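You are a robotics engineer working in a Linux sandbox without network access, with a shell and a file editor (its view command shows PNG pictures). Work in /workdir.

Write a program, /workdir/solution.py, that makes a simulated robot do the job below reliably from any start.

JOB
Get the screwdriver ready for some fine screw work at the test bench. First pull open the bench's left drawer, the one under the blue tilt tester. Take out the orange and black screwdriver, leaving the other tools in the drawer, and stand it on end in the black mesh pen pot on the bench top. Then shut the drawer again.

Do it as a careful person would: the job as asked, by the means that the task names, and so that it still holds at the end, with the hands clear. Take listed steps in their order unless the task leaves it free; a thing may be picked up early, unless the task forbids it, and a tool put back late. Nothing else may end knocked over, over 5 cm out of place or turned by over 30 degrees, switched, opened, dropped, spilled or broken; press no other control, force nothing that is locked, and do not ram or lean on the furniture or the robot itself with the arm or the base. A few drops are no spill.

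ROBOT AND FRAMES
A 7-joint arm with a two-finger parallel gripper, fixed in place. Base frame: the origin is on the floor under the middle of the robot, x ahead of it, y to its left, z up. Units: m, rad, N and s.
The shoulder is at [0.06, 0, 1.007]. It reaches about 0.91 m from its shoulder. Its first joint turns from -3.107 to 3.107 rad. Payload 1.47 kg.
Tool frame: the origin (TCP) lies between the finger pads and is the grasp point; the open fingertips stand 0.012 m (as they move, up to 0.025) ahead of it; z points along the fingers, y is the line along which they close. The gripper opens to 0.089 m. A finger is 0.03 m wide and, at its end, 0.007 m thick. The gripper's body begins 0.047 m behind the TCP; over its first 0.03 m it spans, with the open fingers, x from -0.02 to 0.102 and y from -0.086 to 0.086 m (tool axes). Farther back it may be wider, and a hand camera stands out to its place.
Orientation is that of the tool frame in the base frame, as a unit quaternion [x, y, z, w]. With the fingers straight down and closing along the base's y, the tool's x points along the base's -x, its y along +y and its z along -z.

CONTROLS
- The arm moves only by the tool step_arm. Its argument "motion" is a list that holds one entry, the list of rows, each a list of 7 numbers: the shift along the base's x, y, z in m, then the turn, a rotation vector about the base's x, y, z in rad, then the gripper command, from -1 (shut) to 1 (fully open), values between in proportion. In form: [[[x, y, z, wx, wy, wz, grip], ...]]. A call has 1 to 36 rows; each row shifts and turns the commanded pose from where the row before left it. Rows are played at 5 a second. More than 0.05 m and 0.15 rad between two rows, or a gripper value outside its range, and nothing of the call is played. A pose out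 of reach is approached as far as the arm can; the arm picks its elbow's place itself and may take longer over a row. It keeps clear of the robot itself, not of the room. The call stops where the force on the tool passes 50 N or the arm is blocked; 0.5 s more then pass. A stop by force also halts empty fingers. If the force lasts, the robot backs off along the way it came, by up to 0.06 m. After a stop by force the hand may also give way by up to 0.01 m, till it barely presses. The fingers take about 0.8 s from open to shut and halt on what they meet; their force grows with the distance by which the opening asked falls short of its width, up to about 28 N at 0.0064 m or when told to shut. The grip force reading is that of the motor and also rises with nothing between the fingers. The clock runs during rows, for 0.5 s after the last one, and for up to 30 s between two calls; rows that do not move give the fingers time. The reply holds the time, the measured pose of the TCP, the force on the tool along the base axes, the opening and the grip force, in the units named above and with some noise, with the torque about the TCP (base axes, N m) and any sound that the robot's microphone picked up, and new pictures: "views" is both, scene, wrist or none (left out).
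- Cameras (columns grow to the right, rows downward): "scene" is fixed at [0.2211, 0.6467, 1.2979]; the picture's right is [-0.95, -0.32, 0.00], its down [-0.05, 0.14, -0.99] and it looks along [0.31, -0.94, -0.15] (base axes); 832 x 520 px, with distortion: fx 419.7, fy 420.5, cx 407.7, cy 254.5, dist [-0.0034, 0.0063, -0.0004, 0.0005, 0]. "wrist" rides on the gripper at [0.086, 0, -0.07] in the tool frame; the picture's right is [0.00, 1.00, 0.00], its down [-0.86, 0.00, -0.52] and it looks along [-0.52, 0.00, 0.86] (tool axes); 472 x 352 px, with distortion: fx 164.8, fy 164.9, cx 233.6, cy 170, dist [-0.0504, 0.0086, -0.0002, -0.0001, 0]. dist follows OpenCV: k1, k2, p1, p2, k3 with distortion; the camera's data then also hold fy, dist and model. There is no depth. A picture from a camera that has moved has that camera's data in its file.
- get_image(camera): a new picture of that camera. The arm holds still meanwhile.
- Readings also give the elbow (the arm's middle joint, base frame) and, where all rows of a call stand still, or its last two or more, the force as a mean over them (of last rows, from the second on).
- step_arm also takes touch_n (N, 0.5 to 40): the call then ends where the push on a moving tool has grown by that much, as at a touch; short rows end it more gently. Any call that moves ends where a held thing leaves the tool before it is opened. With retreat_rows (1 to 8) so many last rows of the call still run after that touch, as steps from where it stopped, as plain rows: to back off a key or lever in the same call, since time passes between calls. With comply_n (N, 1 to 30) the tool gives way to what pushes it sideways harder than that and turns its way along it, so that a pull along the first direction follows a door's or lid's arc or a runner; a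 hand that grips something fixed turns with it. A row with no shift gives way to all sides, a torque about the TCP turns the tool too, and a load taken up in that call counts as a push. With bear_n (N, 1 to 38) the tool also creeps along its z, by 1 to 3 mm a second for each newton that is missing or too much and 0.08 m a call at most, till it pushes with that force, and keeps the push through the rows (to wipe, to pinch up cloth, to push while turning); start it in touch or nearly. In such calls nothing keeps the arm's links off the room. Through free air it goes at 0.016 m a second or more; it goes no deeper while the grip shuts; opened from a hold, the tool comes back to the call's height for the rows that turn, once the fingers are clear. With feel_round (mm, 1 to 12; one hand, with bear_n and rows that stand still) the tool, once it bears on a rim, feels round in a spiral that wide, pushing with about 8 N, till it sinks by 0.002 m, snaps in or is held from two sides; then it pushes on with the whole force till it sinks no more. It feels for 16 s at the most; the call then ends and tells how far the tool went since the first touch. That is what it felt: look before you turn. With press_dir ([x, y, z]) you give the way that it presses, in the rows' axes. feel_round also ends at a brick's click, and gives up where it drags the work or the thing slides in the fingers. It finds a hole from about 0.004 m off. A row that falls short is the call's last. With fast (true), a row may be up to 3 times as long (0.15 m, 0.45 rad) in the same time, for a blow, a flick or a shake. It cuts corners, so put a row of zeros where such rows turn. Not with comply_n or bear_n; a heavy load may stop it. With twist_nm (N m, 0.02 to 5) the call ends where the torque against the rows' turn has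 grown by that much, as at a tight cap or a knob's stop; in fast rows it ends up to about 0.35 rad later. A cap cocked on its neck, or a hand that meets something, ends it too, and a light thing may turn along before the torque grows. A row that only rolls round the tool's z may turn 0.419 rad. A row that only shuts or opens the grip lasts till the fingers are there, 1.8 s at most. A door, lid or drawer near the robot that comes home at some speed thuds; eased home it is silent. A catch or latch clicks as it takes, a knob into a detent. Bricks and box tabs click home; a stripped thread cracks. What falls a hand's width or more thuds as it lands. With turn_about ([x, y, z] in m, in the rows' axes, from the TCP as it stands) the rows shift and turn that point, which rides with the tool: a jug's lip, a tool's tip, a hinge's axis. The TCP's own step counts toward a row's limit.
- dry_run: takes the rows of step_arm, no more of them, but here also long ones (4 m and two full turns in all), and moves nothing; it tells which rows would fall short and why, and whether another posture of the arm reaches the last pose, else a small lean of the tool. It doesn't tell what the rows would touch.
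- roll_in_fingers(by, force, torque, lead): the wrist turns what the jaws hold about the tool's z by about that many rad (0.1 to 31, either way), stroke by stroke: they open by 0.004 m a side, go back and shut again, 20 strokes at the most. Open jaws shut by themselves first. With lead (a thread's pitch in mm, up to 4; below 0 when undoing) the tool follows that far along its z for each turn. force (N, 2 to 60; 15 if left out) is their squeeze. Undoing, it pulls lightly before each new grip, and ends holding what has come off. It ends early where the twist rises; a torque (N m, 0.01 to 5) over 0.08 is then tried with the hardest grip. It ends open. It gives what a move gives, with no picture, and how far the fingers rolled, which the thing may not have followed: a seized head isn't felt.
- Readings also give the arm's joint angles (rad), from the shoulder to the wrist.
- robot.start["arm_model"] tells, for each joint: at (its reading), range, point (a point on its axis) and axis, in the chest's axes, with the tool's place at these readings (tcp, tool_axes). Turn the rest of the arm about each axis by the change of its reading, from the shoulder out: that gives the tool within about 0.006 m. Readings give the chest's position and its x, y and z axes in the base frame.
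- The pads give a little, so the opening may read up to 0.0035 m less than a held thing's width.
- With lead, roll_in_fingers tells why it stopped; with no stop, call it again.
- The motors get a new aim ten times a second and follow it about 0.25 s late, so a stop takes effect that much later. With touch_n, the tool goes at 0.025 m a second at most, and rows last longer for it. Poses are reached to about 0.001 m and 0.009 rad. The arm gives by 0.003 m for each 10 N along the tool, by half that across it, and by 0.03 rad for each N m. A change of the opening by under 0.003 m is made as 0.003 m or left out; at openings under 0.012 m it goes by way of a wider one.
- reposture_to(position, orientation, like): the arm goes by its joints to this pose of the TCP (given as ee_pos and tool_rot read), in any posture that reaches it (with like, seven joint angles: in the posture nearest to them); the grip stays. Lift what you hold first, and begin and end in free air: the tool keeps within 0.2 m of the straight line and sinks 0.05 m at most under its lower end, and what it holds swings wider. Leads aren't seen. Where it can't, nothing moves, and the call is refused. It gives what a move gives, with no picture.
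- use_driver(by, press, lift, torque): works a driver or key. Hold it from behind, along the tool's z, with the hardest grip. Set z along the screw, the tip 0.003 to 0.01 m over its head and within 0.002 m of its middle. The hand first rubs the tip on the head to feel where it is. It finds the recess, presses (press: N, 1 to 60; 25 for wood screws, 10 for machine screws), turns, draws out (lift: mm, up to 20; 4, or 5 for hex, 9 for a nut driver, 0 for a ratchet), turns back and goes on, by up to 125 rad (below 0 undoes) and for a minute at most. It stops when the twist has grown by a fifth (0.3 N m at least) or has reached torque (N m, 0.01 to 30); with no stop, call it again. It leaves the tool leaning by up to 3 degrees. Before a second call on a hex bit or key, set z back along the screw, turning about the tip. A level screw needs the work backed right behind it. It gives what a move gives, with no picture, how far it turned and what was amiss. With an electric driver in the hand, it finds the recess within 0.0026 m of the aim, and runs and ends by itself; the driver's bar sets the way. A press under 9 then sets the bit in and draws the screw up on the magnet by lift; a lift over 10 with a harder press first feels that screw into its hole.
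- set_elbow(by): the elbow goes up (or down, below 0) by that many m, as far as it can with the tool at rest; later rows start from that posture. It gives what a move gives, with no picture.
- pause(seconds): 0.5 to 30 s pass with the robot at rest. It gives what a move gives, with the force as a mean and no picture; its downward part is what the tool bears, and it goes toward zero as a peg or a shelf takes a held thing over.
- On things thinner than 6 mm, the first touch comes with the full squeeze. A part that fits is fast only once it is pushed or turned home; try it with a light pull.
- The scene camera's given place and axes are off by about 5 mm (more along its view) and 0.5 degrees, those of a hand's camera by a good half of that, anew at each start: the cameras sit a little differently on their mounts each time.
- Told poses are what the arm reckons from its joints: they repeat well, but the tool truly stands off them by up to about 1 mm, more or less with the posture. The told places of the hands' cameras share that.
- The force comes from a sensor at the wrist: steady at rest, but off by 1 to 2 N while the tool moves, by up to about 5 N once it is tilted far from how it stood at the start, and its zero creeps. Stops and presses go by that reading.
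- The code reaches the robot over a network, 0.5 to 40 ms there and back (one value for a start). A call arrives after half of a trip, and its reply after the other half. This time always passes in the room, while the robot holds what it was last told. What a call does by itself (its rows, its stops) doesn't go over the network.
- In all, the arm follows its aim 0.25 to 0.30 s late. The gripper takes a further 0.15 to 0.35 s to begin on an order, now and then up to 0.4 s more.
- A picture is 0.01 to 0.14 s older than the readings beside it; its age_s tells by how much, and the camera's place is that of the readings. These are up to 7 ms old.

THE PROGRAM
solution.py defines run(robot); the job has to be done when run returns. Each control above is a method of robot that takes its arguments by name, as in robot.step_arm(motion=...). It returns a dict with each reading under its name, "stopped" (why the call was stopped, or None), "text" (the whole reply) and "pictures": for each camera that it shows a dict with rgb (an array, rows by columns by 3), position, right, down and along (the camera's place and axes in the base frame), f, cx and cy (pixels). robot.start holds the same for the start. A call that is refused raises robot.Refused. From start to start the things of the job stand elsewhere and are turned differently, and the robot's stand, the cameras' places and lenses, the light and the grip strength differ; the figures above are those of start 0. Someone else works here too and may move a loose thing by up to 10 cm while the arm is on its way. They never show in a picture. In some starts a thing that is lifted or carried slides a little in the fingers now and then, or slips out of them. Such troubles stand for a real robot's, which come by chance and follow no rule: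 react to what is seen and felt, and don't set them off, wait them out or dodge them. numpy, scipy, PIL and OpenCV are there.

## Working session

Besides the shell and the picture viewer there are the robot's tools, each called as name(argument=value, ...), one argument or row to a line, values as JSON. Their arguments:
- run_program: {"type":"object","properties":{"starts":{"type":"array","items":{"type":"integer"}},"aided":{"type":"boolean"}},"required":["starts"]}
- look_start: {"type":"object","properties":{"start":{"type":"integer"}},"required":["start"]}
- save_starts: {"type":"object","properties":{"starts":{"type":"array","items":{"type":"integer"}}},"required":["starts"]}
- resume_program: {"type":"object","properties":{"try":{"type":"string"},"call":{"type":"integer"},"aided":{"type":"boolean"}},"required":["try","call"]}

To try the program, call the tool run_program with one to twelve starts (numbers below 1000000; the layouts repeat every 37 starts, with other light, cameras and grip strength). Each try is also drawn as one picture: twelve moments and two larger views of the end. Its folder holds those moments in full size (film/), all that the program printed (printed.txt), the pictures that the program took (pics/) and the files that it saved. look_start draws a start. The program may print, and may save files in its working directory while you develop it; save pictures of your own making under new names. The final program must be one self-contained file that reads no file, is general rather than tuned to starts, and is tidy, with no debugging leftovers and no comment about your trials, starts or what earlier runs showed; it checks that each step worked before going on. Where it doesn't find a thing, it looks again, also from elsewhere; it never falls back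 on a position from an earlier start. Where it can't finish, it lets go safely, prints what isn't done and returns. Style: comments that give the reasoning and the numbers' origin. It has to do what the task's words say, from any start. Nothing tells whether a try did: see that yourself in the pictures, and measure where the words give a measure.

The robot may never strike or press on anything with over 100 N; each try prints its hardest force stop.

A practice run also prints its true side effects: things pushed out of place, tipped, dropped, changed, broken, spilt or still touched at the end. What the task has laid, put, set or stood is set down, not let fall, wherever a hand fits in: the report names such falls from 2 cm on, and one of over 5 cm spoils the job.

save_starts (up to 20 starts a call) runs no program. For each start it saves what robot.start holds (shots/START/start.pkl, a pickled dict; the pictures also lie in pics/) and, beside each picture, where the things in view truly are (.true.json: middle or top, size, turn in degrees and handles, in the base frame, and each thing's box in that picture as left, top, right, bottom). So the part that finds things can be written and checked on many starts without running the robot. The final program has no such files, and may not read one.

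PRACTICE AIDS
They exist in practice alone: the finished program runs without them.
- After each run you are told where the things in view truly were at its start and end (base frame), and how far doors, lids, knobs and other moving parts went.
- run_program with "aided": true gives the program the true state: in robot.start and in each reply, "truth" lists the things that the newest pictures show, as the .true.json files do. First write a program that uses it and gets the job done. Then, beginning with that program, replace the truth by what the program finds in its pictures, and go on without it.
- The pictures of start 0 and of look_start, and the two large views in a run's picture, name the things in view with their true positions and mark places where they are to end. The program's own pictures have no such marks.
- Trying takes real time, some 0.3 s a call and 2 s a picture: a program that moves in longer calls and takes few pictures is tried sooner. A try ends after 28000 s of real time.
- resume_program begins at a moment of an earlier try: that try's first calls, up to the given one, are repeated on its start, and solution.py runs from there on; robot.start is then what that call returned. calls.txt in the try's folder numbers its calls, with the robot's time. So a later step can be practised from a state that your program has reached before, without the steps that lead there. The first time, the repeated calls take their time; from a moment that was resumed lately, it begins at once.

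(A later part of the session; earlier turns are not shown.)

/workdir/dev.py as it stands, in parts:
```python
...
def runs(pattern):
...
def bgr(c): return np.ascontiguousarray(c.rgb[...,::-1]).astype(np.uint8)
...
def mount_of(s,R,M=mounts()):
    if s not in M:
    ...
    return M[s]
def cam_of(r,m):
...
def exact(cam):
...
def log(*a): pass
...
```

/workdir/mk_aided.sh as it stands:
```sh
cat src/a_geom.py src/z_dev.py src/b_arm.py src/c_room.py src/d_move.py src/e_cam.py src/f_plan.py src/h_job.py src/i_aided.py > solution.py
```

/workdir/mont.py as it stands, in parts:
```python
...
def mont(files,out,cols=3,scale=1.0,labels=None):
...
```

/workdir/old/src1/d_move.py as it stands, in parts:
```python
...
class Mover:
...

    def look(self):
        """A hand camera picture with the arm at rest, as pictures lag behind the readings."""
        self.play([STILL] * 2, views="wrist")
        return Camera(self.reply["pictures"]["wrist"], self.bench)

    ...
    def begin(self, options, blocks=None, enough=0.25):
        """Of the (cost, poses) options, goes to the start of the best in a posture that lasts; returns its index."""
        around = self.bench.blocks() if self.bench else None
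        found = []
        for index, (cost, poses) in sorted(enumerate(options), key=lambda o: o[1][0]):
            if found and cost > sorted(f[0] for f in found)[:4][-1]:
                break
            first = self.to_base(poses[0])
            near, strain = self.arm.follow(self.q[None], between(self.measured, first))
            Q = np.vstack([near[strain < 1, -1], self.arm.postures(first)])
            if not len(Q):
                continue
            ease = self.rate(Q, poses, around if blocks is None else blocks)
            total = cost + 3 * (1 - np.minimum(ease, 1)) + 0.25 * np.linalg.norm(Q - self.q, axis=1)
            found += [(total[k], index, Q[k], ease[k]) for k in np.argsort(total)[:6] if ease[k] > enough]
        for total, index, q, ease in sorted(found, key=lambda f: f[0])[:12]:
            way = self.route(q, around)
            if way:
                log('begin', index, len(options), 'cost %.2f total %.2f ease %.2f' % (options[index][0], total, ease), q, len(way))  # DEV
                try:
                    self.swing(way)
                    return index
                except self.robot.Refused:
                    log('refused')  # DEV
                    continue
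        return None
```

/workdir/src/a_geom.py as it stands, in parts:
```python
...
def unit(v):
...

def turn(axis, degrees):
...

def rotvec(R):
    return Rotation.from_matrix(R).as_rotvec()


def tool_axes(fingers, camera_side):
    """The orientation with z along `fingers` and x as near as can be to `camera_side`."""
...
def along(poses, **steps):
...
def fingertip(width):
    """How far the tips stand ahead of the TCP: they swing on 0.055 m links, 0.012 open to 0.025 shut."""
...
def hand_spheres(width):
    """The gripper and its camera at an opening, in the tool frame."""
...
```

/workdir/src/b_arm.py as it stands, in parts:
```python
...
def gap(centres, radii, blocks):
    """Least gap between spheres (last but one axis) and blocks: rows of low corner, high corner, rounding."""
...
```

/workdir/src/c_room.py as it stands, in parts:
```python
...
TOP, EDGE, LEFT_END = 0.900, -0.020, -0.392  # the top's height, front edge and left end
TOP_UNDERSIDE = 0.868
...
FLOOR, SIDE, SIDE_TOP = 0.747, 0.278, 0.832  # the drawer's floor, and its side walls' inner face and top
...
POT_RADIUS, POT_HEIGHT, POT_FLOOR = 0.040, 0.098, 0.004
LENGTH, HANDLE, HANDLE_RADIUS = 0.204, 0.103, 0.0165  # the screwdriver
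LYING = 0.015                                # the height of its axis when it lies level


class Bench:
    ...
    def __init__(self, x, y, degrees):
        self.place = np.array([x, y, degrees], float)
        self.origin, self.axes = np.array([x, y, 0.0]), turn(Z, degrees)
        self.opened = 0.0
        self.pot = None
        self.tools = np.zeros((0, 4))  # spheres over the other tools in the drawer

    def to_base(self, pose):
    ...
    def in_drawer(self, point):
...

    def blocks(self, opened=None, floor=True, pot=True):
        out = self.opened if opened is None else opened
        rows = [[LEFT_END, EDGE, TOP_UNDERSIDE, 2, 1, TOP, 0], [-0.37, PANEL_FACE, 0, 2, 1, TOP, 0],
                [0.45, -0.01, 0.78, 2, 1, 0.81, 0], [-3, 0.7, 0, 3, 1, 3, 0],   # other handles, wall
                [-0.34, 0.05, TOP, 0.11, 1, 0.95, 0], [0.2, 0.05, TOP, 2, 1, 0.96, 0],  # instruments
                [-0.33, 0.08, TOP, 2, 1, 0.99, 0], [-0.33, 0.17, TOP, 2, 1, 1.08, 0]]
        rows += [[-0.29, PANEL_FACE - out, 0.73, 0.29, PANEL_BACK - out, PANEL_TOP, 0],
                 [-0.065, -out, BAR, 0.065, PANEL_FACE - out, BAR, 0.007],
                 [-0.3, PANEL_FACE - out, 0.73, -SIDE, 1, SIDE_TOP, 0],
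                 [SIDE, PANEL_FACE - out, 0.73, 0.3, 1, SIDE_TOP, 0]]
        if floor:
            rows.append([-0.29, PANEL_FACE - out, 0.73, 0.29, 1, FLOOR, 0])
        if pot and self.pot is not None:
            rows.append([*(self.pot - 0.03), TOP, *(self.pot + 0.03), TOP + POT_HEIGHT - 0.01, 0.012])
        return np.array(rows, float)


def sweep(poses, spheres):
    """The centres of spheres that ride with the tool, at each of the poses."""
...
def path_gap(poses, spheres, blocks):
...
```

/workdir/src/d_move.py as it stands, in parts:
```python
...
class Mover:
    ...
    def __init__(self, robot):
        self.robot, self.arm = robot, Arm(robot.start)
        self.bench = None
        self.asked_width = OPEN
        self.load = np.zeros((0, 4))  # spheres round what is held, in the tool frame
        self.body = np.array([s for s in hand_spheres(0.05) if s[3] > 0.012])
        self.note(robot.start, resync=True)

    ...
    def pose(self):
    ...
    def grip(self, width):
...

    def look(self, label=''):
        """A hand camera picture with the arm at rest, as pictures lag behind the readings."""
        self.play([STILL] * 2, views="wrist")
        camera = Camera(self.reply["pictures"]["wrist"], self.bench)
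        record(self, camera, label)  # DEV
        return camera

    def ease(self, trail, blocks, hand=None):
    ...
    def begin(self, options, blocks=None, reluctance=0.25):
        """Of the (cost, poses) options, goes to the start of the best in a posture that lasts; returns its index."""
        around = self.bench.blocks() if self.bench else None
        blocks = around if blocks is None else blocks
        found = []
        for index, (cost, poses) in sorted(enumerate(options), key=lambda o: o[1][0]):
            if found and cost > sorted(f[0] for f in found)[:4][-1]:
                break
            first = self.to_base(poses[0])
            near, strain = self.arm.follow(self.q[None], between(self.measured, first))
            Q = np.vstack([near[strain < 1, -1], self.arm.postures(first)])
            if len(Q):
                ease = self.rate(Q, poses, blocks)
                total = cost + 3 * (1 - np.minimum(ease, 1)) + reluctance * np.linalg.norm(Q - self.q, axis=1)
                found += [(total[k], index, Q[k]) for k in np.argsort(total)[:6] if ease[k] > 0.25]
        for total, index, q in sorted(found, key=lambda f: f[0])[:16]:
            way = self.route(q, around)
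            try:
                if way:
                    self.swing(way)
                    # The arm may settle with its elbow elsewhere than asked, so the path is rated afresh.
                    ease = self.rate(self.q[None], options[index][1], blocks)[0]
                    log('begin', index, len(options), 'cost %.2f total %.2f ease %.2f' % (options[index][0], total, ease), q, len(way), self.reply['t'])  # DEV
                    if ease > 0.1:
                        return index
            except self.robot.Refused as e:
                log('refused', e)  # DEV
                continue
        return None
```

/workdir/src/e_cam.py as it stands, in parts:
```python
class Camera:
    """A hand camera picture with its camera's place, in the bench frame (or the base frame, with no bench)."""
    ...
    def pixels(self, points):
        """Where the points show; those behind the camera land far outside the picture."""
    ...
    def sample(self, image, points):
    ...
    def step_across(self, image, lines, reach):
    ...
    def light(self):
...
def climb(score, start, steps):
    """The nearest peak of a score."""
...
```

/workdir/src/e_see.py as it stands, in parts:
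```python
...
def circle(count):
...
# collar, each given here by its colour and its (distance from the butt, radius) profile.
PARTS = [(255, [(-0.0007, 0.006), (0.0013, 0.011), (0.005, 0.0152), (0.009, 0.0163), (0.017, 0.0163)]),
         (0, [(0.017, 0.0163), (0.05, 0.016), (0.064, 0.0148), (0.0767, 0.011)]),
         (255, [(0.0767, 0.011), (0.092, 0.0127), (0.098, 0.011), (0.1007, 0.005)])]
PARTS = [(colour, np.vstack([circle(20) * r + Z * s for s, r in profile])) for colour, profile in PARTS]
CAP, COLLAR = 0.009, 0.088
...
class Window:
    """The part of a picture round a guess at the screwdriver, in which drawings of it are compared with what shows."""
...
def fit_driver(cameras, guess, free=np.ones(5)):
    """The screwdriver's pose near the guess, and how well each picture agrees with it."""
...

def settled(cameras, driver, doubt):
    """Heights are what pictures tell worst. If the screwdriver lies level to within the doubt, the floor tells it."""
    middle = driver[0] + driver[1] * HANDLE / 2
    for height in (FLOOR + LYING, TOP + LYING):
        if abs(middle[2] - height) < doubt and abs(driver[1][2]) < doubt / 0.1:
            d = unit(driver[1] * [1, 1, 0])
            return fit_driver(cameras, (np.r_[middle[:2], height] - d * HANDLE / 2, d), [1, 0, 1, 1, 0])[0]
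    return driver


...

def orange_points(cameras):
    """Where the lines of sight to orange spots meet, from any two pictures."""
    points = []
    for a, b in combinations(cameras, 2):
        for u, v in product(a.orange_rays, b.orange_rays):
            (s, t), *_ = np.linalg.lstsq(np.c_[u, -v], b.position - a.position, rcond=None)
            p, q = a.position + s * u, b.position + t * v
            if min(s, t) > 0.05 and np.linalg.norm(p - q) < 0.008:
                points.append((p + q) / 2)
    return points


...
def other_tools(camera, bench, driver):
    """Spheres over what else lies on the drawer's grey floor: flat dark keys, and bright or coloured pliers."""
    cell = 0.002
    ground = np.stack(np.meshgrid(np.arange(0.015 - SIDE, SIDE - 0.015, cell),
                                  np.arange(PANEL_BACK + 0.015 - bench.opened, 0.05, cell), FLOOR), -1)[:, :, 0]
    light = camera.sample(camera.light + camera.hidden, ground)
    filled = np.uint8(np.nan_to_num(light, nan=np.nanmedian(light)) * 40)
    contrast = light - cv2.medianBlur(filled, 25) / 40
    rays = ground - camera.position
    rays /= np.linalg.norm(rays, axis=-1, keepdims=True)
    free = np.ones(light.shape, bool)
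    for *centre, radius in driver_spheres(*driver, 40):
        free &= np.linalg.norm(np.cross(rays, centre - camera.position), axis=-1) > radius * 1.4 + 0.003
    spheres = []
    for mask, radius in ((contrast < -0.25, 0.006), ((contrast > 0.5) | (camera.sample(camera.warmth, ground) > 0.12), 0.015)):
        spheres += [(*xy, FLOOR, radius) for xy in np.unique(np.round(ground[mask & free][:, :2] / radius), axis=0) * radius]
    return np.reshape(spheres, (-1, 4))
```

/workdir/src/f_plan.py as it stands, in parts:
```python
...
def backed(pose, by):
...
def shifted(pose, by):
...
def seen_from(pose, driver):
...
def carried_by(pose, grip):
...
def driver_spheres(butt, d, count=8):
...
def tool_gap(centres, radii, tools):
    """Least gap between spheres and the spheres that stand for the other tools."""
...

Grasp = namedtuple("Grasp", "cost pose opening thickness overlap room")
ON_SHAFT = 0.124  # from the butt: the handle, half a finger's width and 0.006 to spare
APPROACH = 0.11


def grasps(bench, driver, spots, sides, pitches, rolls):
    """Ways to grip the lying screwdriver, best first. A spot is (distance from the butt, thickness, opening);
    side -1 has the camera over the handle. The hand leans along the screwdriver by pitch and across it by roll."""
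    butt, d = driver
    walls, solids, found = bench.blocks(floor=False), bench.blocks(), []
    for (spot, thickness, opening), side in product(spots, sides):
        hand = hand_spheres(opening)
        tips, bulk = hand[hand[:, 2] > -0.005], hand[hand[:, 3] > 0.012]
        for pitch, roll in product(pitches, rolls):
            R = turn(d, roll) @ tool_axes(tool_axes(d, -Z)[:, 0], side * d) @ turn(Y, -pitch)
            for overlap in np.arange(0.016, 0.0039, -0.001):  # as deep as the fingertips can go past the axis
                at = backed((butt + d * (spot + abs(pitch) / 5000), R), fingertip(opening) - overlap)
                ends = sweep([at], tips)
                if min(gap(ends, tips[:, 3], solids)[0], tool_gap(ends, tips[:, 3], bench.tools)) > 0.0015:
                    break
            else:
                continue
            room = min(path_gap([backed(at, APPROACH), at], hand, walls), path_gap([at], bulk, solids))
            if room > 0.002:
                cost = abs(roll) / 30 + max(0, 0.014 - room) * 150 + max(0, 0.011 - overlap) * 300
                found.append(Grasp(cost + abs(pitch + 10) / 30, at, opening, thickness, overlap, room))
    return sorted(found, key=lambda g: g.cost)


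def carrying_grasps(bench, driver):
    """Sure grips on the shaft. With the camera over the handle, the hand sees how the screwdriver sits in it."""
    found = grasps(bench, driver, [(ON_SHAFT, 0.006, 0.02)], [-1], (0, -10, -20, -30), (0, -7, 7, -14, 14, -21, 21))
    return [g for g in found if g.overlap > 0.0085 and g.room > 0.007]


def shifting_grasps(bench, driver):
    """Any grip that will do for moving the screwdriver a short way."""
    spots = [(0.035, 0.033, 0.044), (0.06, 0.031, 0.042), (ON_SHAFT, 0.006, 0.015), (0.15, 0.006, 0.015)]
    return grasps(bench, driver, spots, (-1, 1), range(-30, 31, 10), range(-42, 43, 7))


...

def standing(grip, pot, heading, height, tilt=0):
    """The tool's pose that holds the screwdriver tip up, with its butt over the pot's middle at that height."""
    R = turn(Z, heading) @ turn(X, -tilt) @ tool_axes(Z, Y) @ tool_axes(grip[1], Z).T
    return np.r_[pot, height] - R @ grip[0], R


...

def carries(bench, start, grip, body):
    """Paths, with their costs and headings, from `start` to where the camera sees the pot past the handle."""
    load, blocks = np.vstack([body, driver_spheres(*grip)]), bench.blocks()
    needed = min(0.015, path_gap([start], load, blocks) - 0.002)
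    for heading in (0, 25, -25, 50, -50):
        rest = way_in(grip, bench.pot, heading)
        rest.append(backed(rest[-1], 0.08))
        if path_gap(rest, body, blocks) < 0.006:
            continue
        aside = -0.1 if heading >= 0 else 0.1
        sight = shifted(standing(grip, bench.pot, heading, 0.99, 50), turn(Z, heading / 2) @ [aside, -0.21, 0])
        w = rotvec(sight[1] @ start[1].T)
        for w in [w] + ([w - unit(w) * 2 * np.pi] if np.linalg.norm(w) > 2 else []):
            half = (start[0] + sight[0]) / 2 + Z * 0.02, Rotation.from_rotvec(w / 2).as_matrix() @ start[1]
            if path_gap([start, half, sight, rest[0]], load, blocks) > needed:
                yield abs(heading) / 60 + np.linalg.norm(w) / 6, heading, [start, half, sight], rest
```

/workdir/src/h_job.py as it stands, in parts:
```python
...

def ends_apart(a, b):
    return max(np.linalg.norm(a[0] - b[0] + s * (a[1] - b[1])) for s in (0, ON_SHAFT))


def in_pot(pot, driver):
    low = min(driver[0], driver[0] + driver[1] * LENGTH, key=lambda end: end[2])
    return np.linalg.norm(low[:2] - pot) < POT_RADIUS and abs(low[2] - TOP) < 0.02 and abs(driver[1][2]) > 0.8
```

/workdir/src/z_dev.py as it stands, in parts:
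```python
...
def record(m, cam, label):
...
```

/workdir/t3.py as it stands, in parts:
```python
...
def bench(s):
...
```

View /workdir/v/m.png

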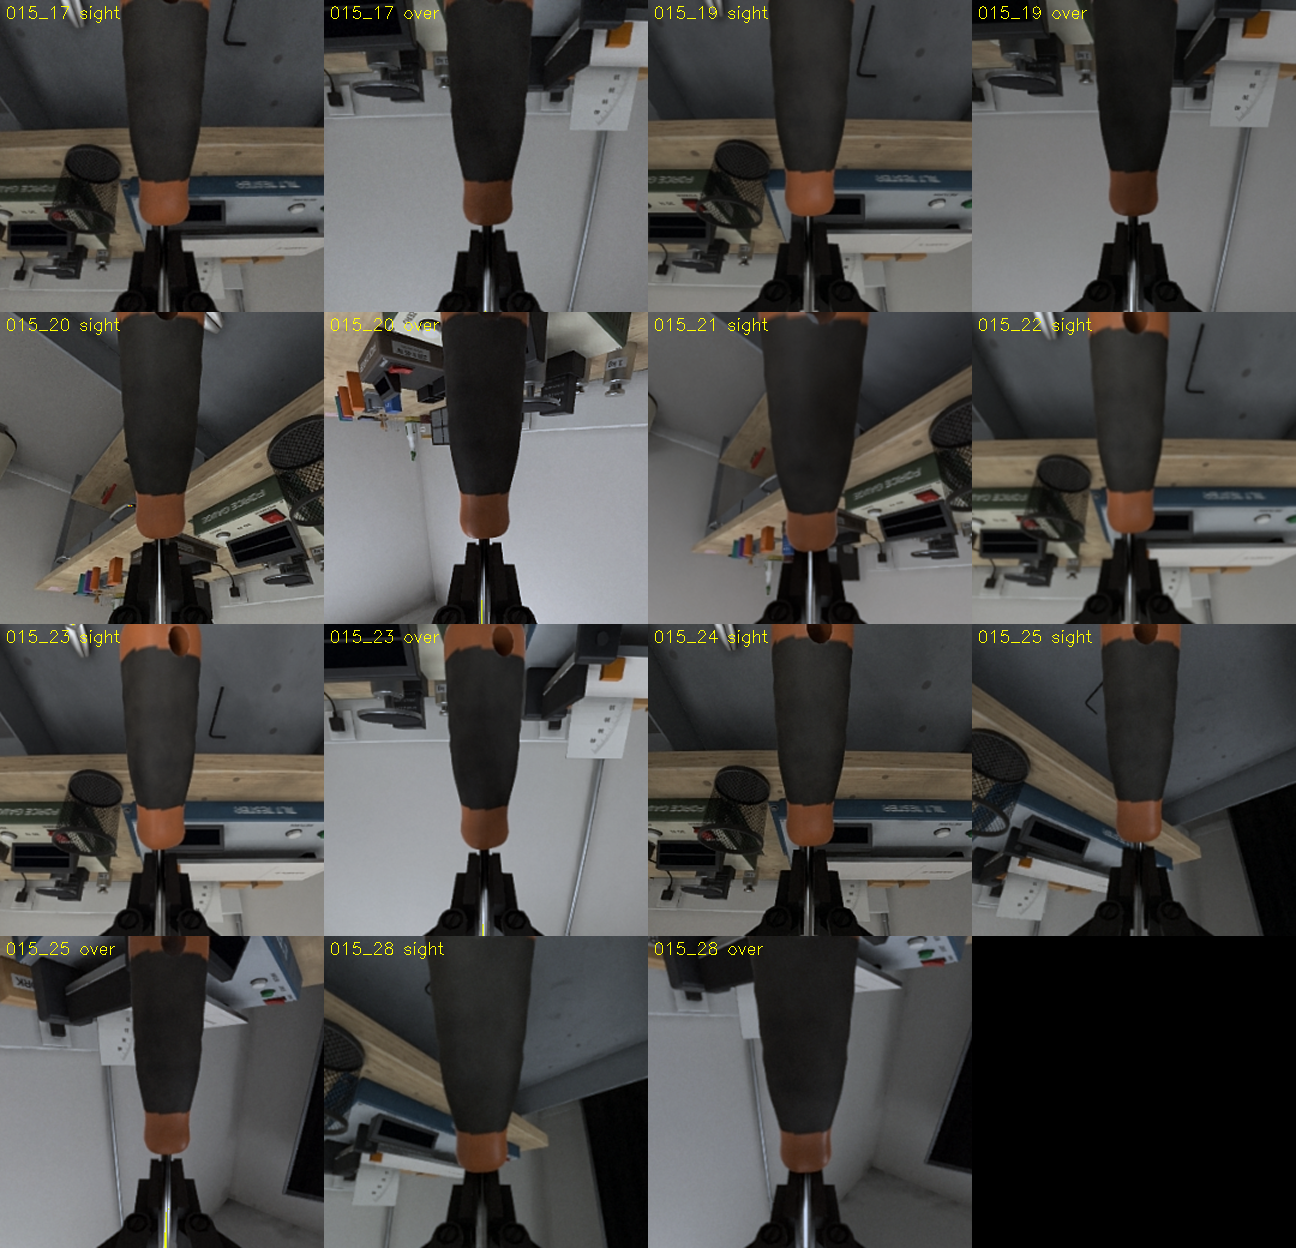

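```bash
cd /workdir; cp -r src old/src_ctx3; time python t17.py; cat > t20.py <<'EOF'
from dev import *
def real(t):
    d=unit(t[1]*[1,1,0]); return np.r_[t[0][:2],.7645], unit(d-Z*.062)
S=np.arange(0.018,0.076,0.004); rr=np.arange(0.008,0.021,0.00025); A=[]
for name,s,R in runs('01[045]_*'):
    m=mount_of(s,R)
    for r in R[:16]:
        if r[0]=='pre':
            c=cam_of(r,m); t=exact(c)
            if t and abs(t[1][2])<.03:
                e,(mt,)=fit_driver([c],real(t),[1,0,1,1,0])
                if mt<.8: continue
                ax=e[0]+np.outer(S,e[1]); n=np.cross(e[1],c.position-e[0]); D=np.linalg.norm(n); n/=D
                w=rr/np.sqrt(1-(rr/D)**2)
                st=[sg*c.step_across(c.light,ax[None]+sg*w[:,None,None]*n,1) for sg in(1,-1)]
                A.append(st)
A=np.array(A); print(A.shape); M=np.abs(A.mean(0))
print(S*1000); print(rr[M[0].argmax(0)]*1000); print(rr[M[1].argmax(0)]*1000); print(A.mean((0,1)).max(0),A.mean((0,1)).min(0))
EOF
python t20.py
```

```text
150
[ -1.045  16.192  15.813  75.808  11.035  12.873 101.23  764.148 759.356] 0.9238629485738143
[ -0.949  16.163  15.976  76.326  11.119  13.094 101.342 763.587 758.837] 0.924176278909319
[ -1.059  16.086  16.07   76.135  11.213  13.055 101.462 763.879 758.808] 0.9242454641560987
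[ -0.861  16.104  16.058  76.185  11.177  13.041 101.436 763.917 758.915] 0.9242841183281352
[ -0.933  16.119  15.996  76.155  11.17   13.028 101.422 763.872 758.897] 0.9242297253756635
find [ 0.013  1.528  0.019 -0.238  1.161] [1.607 1.83  1.335 0.798 1.33 ]
pre [-0.444  0.084 -0.022 -0.356  0.008] [1.401 1.225 1.139 0.632 0.97 ]
(73, 2, 52, 15)
[18. 22. 26. 30. 34. 38. 42. 46. 50. 54. 58. 62. 66. 70. 74.]
[16.25 16.   16.   16.25 16.   16.   16.   15.75 15.75 15.5  15.25 15.   14.25 13.5  12.75]
[16.   15.75 16.   16.   16.   16.   15.75 15.75 16.   15.5  15.5  15.   14.25 13.75 13.  ]
[0.127 0.138 0.142 0.124 0.123 0.103 0.105 0.107 0.126 0.124 0.13  0.147 0.137 0.142 0.148] [-0.37  -0.432 -0.522 -0.519 -0.515 -0.526 -0.532 -0.532 -0.545 -0.581 -0.615 -0.612 -0.585 -0.556 -0.527]
real	0m14.684s
user	0m14.322s
sys	0m0.500s
```

```bash
cd /workdir; python - <<'EOF'
import re
def sub(f,a,b):
    s=open(f).read(); assert s.count(a)==1,(f,a,s.count(a)); open(f,'w').write(s.replace(a,b))
sub('src/c_room.py','''LENGTH, HANDLE, HANDLE_RADIUS = 0.204, 0.103, 0.0165  # the screwdriver
LYING = 0.015                                # the height of its axis when it lies level
''','''LENGTH, HANDLE = 0.204, 0.102                # the screwdriver, and its handle
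LYING, DIP = 0.014, 0.056                    # at rest: the height of its handle's middle, the slope down to its tip
''')
sub('src/c_room.py','''        if pot and self.pot is not None:
            rows.append([*(self.pot - 0.03), TOP, *(self.pot + 0.03), TOP + POT_HEIGHT - 0.01, 0.012])
''','''        if self.pot is None:  # it may stand anywhere
            rows.append([LEFT_END, EDGE, TOP, 2, 1, TOP + POT_HEIGHT, 0])
        else:
            rows.append([*(self.pot - 0.03), TOP, *(self.pot + 0.03), TOP + POT_HEIGHT - 0.01, 0.012])
''')
sub('src/c_room.py','def blocks(self, opened=None, floor=True, pot=True):','def blocks(self, opened=None, floor=True):')
s=open('src/e_see.py').read()
a=s.index("PARTS = [(255"); b=s.index("PARTS = [(colour, np.vstack")
s=s[:a]+'''GRIP = [(0.016, 0.016), (0.046, 0.016), (0.062, 0.015), (0.076, 0.0124)]
PARTS = [(255, [(-0.001, 0.006), (0.001, 0.011), (0.005, 0.015), (0.009, 0.016), (0.016, 0.016)]),
         (0, GRIP[:-1] + [(0.076, 0.0112)]),
         (255, [(0.076, 0.0112), (0.093, 0.013), (0.099, 0.0112), (0.1014, 0.005)])]
'''+s[b:]
a=s.index("def settled("); b=s.index("def orange_points")
s=s[:a]+'''def rested(driver, floor):
    """The screwdriver let down onto a level floor, where it lies on its handle and its tip."""
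    middle, d = driver[0] + driver[1] * HANDLE / 2, unit(unit(driver[1] * [1, 1, 0]) - Z * DIP)
    return np.r_[middle[:2], floor + LYING] - d * HANDLE / 2, d


def ends_apart(a, b):
    """How much two poses of the screwdriver differ, at its butt or at the root of its shaft."""
    return max(np.linalg.norm(a[0] - b[0] + s * (a[1] - b[1])) for s in (0, HANDLE + 0.02))


def settled(cameras, driver, doubt):
    """Heights are what pictures tell worst. If the screwdriver rests on a floor to within the doubt, that tells them."""
    for floor in (FLOOR, TOP):
        if abs(driver[1][2]) < 0.5 and ends_apart(rested(driver, floor), driver) < doubt:
            return rested(fit_driver(cameras, rested(driver, floor), [1, 0, 1, 1, 0])[0], floor)
    return driver


def fit_lying(camera, guess):
    """The screwdriver in a close picture, or None if it is not about where it was."""
    driver, (match,) = fit_driver([camera], guess)
    log('   close', *driver, match)  # DEV
    return settled([camera], driver, 0.006) if match > 0.8 else None


def grip_outline(camera, driver):
    """How much darker the black grip is, along its two sides, than what shows beside it."""
    s = np.linspace(0.02, 0.074, 19)
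    axis, r = driver[0] + np.outer(s, driver[1]), np.interp(s, *np.transpose(GRIP))
    side = np.cross(driver[1], camera.position - driver[0])
    half = np.outer(r / np.sqrt(np.maximum(side @ side - r ** 2, 1e-6)), side)
    lines = np.array([(axis + half)[::-1], axis - half])
    return np.clip([camera.step_across(camera.light, lines, reach) for reach in (1, 3)], -0.1, 0.5).mean()


def fit_held(camera, grip):
    """How the screwdriver sits in the fingers, or None. It can only slide along the pads and pivot between them."""
    window = Window(camera, carried_by(camera.tool, grip), 0.035)
    pinched = grip[0] - grip[1] * grip[0][0] / grip[1][0]

    def slid(by):
        pivot = turn(Y, by[3])
        return pinched + pivot @ (grip[0] - pinched) + by[:3], pivot @ grip[1]

    def score(by):
        driver = carried_by(camera.tool, slid(by))
        return window.match(driver) + grip_outline(camera, driver) - (by[2] / 0.025) ** 2 - abs(by[3]) / 1500

    tries = product(np.arange(-0.012, 0.04, 0.003), [0], [0], np.arange(-48, 49, 4))
    by, _ = climb(score, np.array(max(tries, key=score)), np.array([0.002, 0.001, 0.002, 2]))
    match = window.match(carried_by(camera.tool, slid(by)))
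    log('   held', by * [1000, 1000, 1000, 1], match)  # DEV
    return slid(by * [1, 0, 1, 1]) if match > 0.5 else None


'''+s[b:]
open('src/e_see.py','w').write(s)
s=open('src/h_job.py').read()
a=s.index("def ends_apart"); b=s.index("def in_pot")
open('src/h_job.py','w').write(s[:a]+s[b:])
EOF
cat > t21.py <<'EOF'
from dev import *
import dev
LG=[]; dev.log=lambda *a:LG.append(a)
H={}
for name,s,R in runs('01[45]_*'):
    m=mount_of(s,R); g=None
    for i,r in enumerate(R[:40]):
        if r[0]=='gripped':
            c=cam_of(r,m); t=exact(c); t=(np.r_[t[0][:2],.7639],unit(unit(t[1]*[1,1,0])-Z*DIP)); g=seen_from(c.tool,t); g=(g[0]*[1,0,1],unit(g[1]*[1,0,1]))
        if r[0] in('lifted','sight','over','in') and g:
            c=cam_of(r,m)
            t0=time.time(); e=fit_held(c,g)
            if e is None: print(name,i,'held none',LG[-1]); continue
            v=[*((e[0]-g[0])*1000)[[0,2]],np.degrees(e[1][2]-g[1][2]),LG[-1][2],time.time()-t0]
            H.setdefault(r[0],[]).append(v)
            if max(abs(v[0]),abs(v[1]))>5: print(name,i,r[0],np.array(v),LG[-1][1])
for k,v in H.items(): print(k,np.mean(v,0),np.std(v,0),np.min(v,0),np.max(v,0))
EOF
python t21.py
```

```text
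014_7 15 in [ -4.945 -17.719   7.984   0.603   0.691] [-5.891  0.143 -0.265  8.003]
014_9 15 in [-0.321 -5.922  3.247  0.526  0.63 ] [-0.93  -1.299  1.198  3.259]
014_14 15 in [ -3.231 -26.948  12.604   0.572   0.664] [-3.2    0.467  0.663 12.63 ]
014_18 15 in [-0.882 -8.89   4.149  0.616  0.65 ] [-1.625  0.346  0.264  4.163]
015_17 10 held none ('   held', array([ 0.338,  0.639, -0.408,  0.305]), np.float64(0.4821047239363236))
015_19 10 in [  0.166 -26.982  12.971   0.654   0.692] [ 0.056  1.082  1.537 12.999]
015_20 9 over [ 3.625 -8.639  3.726  0.72   0.904] [ 2.859  1.431 -0.514  3.743]
015_20 10 held none ('   held', array([-2.38 ,  0.264, -0.204,  6.37 ]), np.float64(0.4935076526323779))
015_23 10 in [ 0.799 -5.108  2.385  0.74   0.73 ] [ 0.275 -1.682  0.088  2.397]
015_25 10 in [ -2.994 -27.081  12.389   0.668   0.65 ] [-3.317  0.48   0.025 12.414]
015_26 24 held none ('   held', array([-0.138,  0.061,  0.927,  4.16 ]), np.float64(0.4949562000329201))
015_28 10 in [  2.961 -20.728   9.985   0.856   0.829] [ 6.088 -0.746  0.822 10.102]
lifted [-0.081 -0.635  0.381  0.968  0.7  ] [0.533 0.92  0.453 0.011 0.091] [-0.867 -2.256 -0.218  0.941  0.597] [1.074 0.657 1.313 0.981 0.972]
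sight [ 0.079 -0.188  0.281  0.871  0.656] [0.946 1.619 0.962 0.044 0.084] [-1.553 -2.78  -0.737  0.771  0.558] [1.871 2.601 2.876 0.936 0.854]
over [ 0.618 -0.727  0.301  0.847  0.713] [1.131 2.702 1.182 0.085 0.102] [-1.153 -8.639 -1.156  0.674  0.593] [3.625 2.423 3.726 0.963 0.976]
in [ -0.56  -12.897   6.133   0.658   0.703] [ 2.19  10.774  4.963  0.086  0.076] [ -4.945 -27.081  -1.237   0.526   0.63 ] [ 2.961  3.526 12.971  0.856  0.873]
```

```bash
cd /workdir; cat > t22.py <<'EOF'
from dev import *
import dev
LG=[]; dev.log=lambda *a:LG.append(a)
H=[]; rng=np.random.default_rng(0)
for name,s,R in runs('01[45]_*'):
    m=mount_of(s,R); g=None
    for i,r in enumerate(R[:14]):
        if r[0]=='gripped':
            c=cam_of(r,m); t=exact(c); t=(np.r_[t[0][:2],.7639],unit(unit(t[1]*[1,1,0])-Z*DIP)); g=seen_from(c.tool,t); g=(g[0]*[1,0,1],unit(g[1]*[1,0,1]))
        if r[0] in('sight','over') and g:
            c=cam_of(r,m); a=rng.uniform(-25,25); dx=rng.uniform(-.02,.005)
            p=g[0]-g[1]*g[0][0]/g[1][0]; T=turn(Y,a); g0=(p+T@(g[0]-p)+X*dx,T@g[1])
            e=fit_held(c,g0)
            if e is None: print(name,i,'held none',LG[-1]); continue
            v=[*((e[0]-g[0])*1000)[[0,2]],np.degrees(e[1][2]-g[1][2]),LG[-1][2]]
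            H.append(v)
            if max(abs(v[0]),abs(v[1]))>6: print(name,i,r[0],np.array(v),a,dx)
print(np.mean(H,0),np.std(H,0))
EOF
python t22.py &
cat > t23.py <<'EOF'
from dev import *
L=[];N=[]
for name,s,R in runs('01[45]_*'):
    m=mount_of(s,R); r=R[2]
    c=cam_of(r,m); T=other_tools(c,c.bench,rested(exact(c),FLOOR)); im=cv2.resize(bgr(c)[10:230,80:400],None,fx=1.2,fy=1.2)
    for p,q in zip((c.pixels(T[:,:3])-[80,10])*1.2,T[:,3]): cv2.circle(im,tuple(p.astype(int)),1,(0,0,255) if q<.01 else (255,0,0),-1)
    L.append(im);N.append(name+' %d'%len(T))
mont(L,'v/m.png',4,1,N)
EOF
python - <<'EOF'
s=open('/workdir/src/e_see.py').read()
a=s.index("    spheres = []\n    for mask, radius in")
s=s[:a]+'''    spheres, shiny = [], (contrast > 0.5) | (camera.sample(camera.warmth, ground) > 0.12)
    for mask, radius in ((contrast < -0.3, 0.006), (shiny, 0.015)):
        _, pieces, stats, _ = cv2.connectedComponentsWithStats(cv2.dilate(np.uint8(mask & free), np.ones((3, 3))))
        long = stats[:, [cv2.CC_STAT_WIDTH, cv2.CC_STAT_HEIGHT]].max(1) * cell > 0.03  # stains are smaller
        spots = ground[mask & free & long[pieces]][:, :2]
        spheres += [(*xy, FLOOR, radius) for xy in np.unique(np.round(spots / radius), axis=0) * radius]
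    return np.reshape(spheres, (-1, 4))
'''
s=s.replace("radius * 1.4 + 0.003","radius * 1.2 + 0.008")
open('/workdir/src/e_see.py','w').write(s)
EOF
python t23.py; wait
```

```text
[ 0.112 -0.401  0.088  0.888] [1.045 1.921 2.034 0.044]
```

View /workdir/v/m.png

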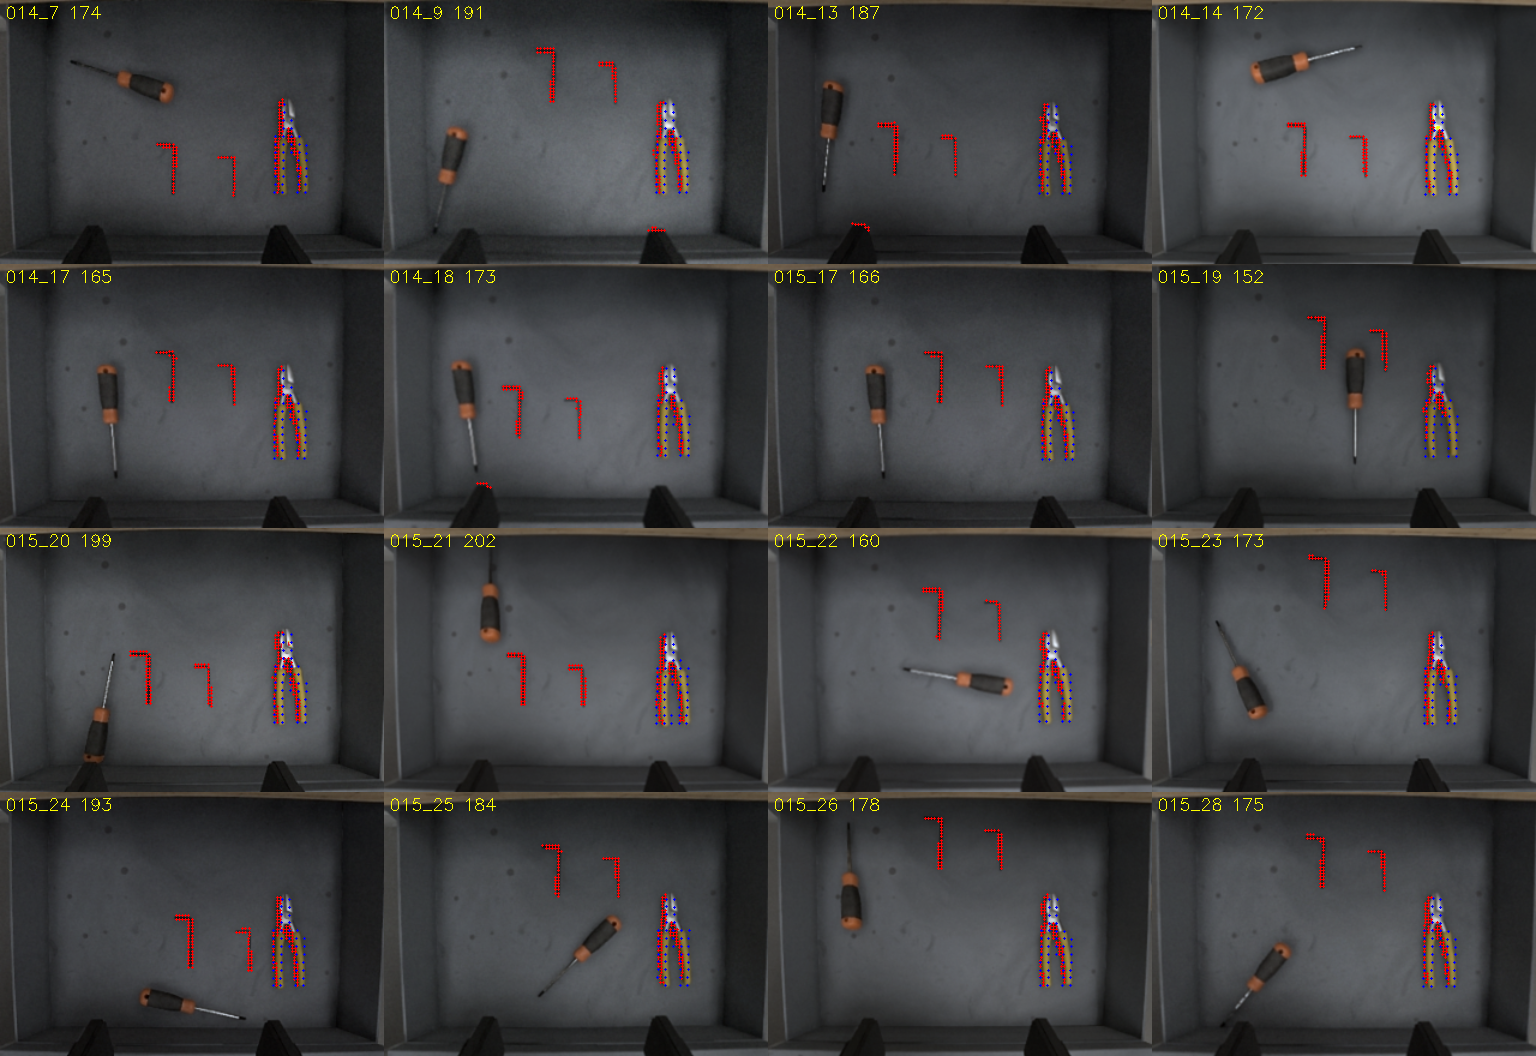

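```bash
cd /workdir; grep -h "^pinch" runs/01[45]*/log.txt | awk '{print $2,$3,$4}' | sed 's/\[.*//' | sort | uniq -c; python - <<'EOF'
def sub(f,a,b):
    s=open(f).read(); assert s.count(a)==1,(f,a,s.count(a)); open(f,'w').write(s.replace(a,b))
sub('src/e_see.py',"    free = np.ones(light.shape, bool)\n","    free = cv2.erode(np.uint8(np.isfinite(light)), np.ones((11, 11))) > 0  # well off the fingers\n")
sub('src/c_room.py','''        self.pot = None
''','''        self.pot = None
        self.filled = False            # whether the screwdriver may be standing in the pot
''')
sub('src/c_room.py','''        return np.array(rows, float)
''','''        if self.filled:
            rows.append([*(self.pot - 0.035), TOP + POT_HEIGHT, *(self.pot + 0.035), TOP + LENGTH - 0.01, 0.02])
        return np.array(rows, float)
''')
sub('src/d_move.py','''        self.bench = None
''','''        self.bench = None
        self.mount = np.zeros(3)
''')
sub('src/d_move.py','''    def look(self, label=''):''','''    def look(self):''')
sub('src/d_move.py','''        camera = Camera(self.reply["pictures"]["wrist"], self.bench)
        record(self, camera, label)  # DEV
        return camera
''','''        record(self)  # DEV
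        return Camera(self.reply, self.bench, self.mount)
''')
sub('src/d_move.py','''            except self.robot.Refused as e:
                log('refused', e)  # DEV
''','''            except self.robot.Refused:
                log('refused', sys.exc_info()[1])  # DEV
''')
# planning
s=open('src/f_plan.py').read()
a=s.index('Grasp = namedtuple'); b=s.index('def standing(')
s=s[:a]+'''Grasp = namedtuple("Grasp", "cost pose opening thickness overlap room")
SHAFT = 0.006     # its thickness
ON_SHAFT = 0.123  # from the butt: the handle, half a finger's width and 0.006 to spare
APPROACH = 0.11


def grasps(bench, driver, spots, sides, pitches, rolls):
    """Ways to grip the screwdriver, best first. A spot is (distance from the butt, thickness, opening);
    side -1 has the camera over the handle. The hand leans along the screwdriver by pitch and across it by roll."""
    butt, d = driver
    square = tool_axes(d, abs(d[2]) ** 4 * Y - Z)[:, 0]  # from above if it lies, from the front if it stands
    walls, solids, found = bench.blocks(floor=False), bench.blocks(), []
    for (spot, thickness, opening), side in product(spots, sides):
        hand = hand_spheres(opening)
        tips, bulk = hand[hand[:, 2] > -0.005], hand[hand[:, 3] > 0.012]
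        for pitch, roll in product(pitches, rolls):
            R = turn(d, roll) @ tool_axes(square, side * d) @ turn(Y, -pitch)
            for overlap in np.arange(0.016, 0.0025, -0.001):  # as deep as the fingertips can go past the axis
                at = backed((butt + d * (spot + abs(pitch) / 5000), R), fingertip(opening) - overlap)
                ends = sweep([at], tips)
                if min(gap(ends, tips[:, 3], solids)[0], tool_gap(ends, tips[:, 3], bench.tools)) > 0.001:
                    break
            else:
                continue
            room = min(path_gap([backed(at, APPROACH), at], hand, walls), path_gap([at], bulk, solids))
            if room > 0.002:
                cost = (abs(roll) + abs(pitch)) / 30 + max(0, 0.014 - room) * 150 + max(0, 0.008 - overlap) * 300
                found.append(Grasp(cost, at, opening, thickness, overlap, room))
    return sorted(found, key=lambda g: g.cost)


def carrying_grasps(bench, driver):
    """Sure grips on the shaft. With the camera over the handle, the hand sees how the screwdriver sits in it."""
    found = grasps(bench, driver, [(ON_SHAFT, SHAFT, 0.02)], [-1], range(-35, 8, 7), range(-21, 22, 7))
    return [g for g in found if g.overlap > 0.0045 and g.room > 0.007]


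def shifting_grasps(bench, driver):
    """Any grip that will do for moving the screwdriver a short way."""
    spots = [(0.035, 0.032, 0.044), (0.06, 0.03, 0.042), (ON_SHAFT, SHAFT, 0.015), (0.15, SHAFT, 0.015)]
    return grasps(bench, driver, spots, (-1, 1), range(-30, 31, 10), range(-42, 43, 7))


def shifts(bench, driver, grasp):
    """Paths, with their costs, that lay the screwdriver on a clear part of the drawer's floor."""
    at, walls = grasp.pose, bench.blocks(floor=False)
    grip = seen_from(at, driver)
    body, hand = driver_spheres(*grip), hand_spheres(grasp.opening)
    both = np.vstack([body, hand])
    needed = min(0.005, path_gap([at], both, walls) - 0.001)
    level = tool_axes(Z, driver[1] + abs(driver[1][2]) ** 4 * at[1][:, 2])[:, 0]  # standing, it tips away from the hand
    middle = driver[0] + driver[1] * LENGTH / 2
    for x, y, yaw in product(np.arange(-0.2, 0.21, 0.025), np.arange(-0.25, -0.12, 0.025), (0, -25, 25)):
        heading = turn(Z, yaw) @ level
        butt, d = rested((np.array([x, y, 0]) - heading * LENGTH / 2, heading), FLOOR)
        far = np.hypot(x - middle[0], y - middle[1])
        if far > (0.16 if bench.in_drawer(middle) else 0.3) or ends_apart((butt, d), driver) < 0.01:
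            continue
        next_grasp = backed((butt + d * ON_SHAFT, tool_axes(-Z, -d)), 0.017)
        if path_gap([backed(next_grasp, APPROACH), next_grasp], hand, walls) < 0.02:
            continue
        R = turn(Z, yaw) @ least_turn(driver[1], turn(Z, -yaw) @ d) @ at[1]
        end = butt - R @ grip[0], R
        height = max(at[0][2], end[0][2]) + 0.012  # enough to pass over flat tools
        path = [shifted(pose, Z * (height - pose[0][2])) for pose in (at, end)] + [end]
        if path_gap([at] + path, both, walls) > needed and path_gap([end], body, walls) > 0.015:
            passing = tool_gap(sweep(along(path[:2]), both), both[:, 3], bench.tools)
            landing = tool_gap(sweep([end], both), both[:, 3], bench.tools)
            yield 4 * far + abs(yaw) / 100 + 200 * (max(0, 0.002 - passing) + max(0, 0.012 - landing)), path


def way_out(at, driver):
    """From the grasp to free air over the drawer: up a little, out from under the top, and up."""
    ends = np.array([driver[0], driver[0] + driver[1] * LENGTH])
    lowest = ends[:, 2].min()
    if lowest > TOP_UNDERSIDE:
        return [shifted(at, Z * 0.03), shifted(at, Z * 0.14)]
    out = Y * min(0, EDGE - 0.05 - ends[:, 1].max(), -0.1 - at[0][1])
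    return [shifted(at, Z * 0.02), backed(shifted(at, out + Z * 0.025), 0.01),
            backed(shifted(at, out + Z * (TOP_UNDERSIDE - lowest)), 0.05)]


'''+s[b:]
s=s.replace('def carries(bench, start, grip, body):','def carries(bench, start, grip, body, side=1):')
s=s.replace('aside = -0.1 if heading >= 0 else 0.1','aside = side * (-0.1 if heading >= 0 else 0.1)')
open('src/f_plan.py','w').write(s)
sub('src/a_geom.py','''def rotvec(R):''','''def least_turn(a, b):
    return Rotation.align_vectors([b], [a])[0].as_matrix()


def rotvec(R):''')
EOF
python -c "
import scipy; print(scipy.__version__)
from dev import *
print(least_turn(Z,unit([0,1,.1]))@Z, rotvec(least_turn(Z,unit([0,1,.1]))), least_turn(X,X))"
```

```text
      7 drawer's front 0.0179
      9 drawer's front 0.018
      6 drawer's front 0.0181
      1 drawer's front 0.0205
      1 drawer's front 0.0207
      1 drawer's front 0.0208
      2 drawer's front 0.0209
      4 drawer's front 0.0211
      3 drawer's front 0.0212
      2 drawer's front 0.0213
      4 drawer's front 0.0215
     11 drawer's front 0.0216
      1 drawer's front 0.0217
      2 drawer's front 0.0219
      2 drawer's front 0.022
      4 drawer's front 0.0221
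      2 drawer's handle 0.0108
      5 drawer's handle 0.0111
     12 drawer's handle 0.0112
     10 drawer's handle 0.0113
      1 drawer's handle 0.0116
      1 screwdriver 0.0055 
      5 screwdriver 0.0059 
     12 screwdriver 0.006 
      2 screwdriver 0.0061 
      1 screwdriver 0.0065 
      1 screwdriver 0.0324 
      2 screwdriver 0.0332 
      8 screwdriver 0.0336 
      1 screwdriver 0.0337 
      1 screwdriver 0.034 
1.16.1
[0.    0.995 0.1  ] [-1.471  0.     0.   ] [[1. 0. 0.]
 [0. 1. 0.]
 [0. 0. 1.]]
```

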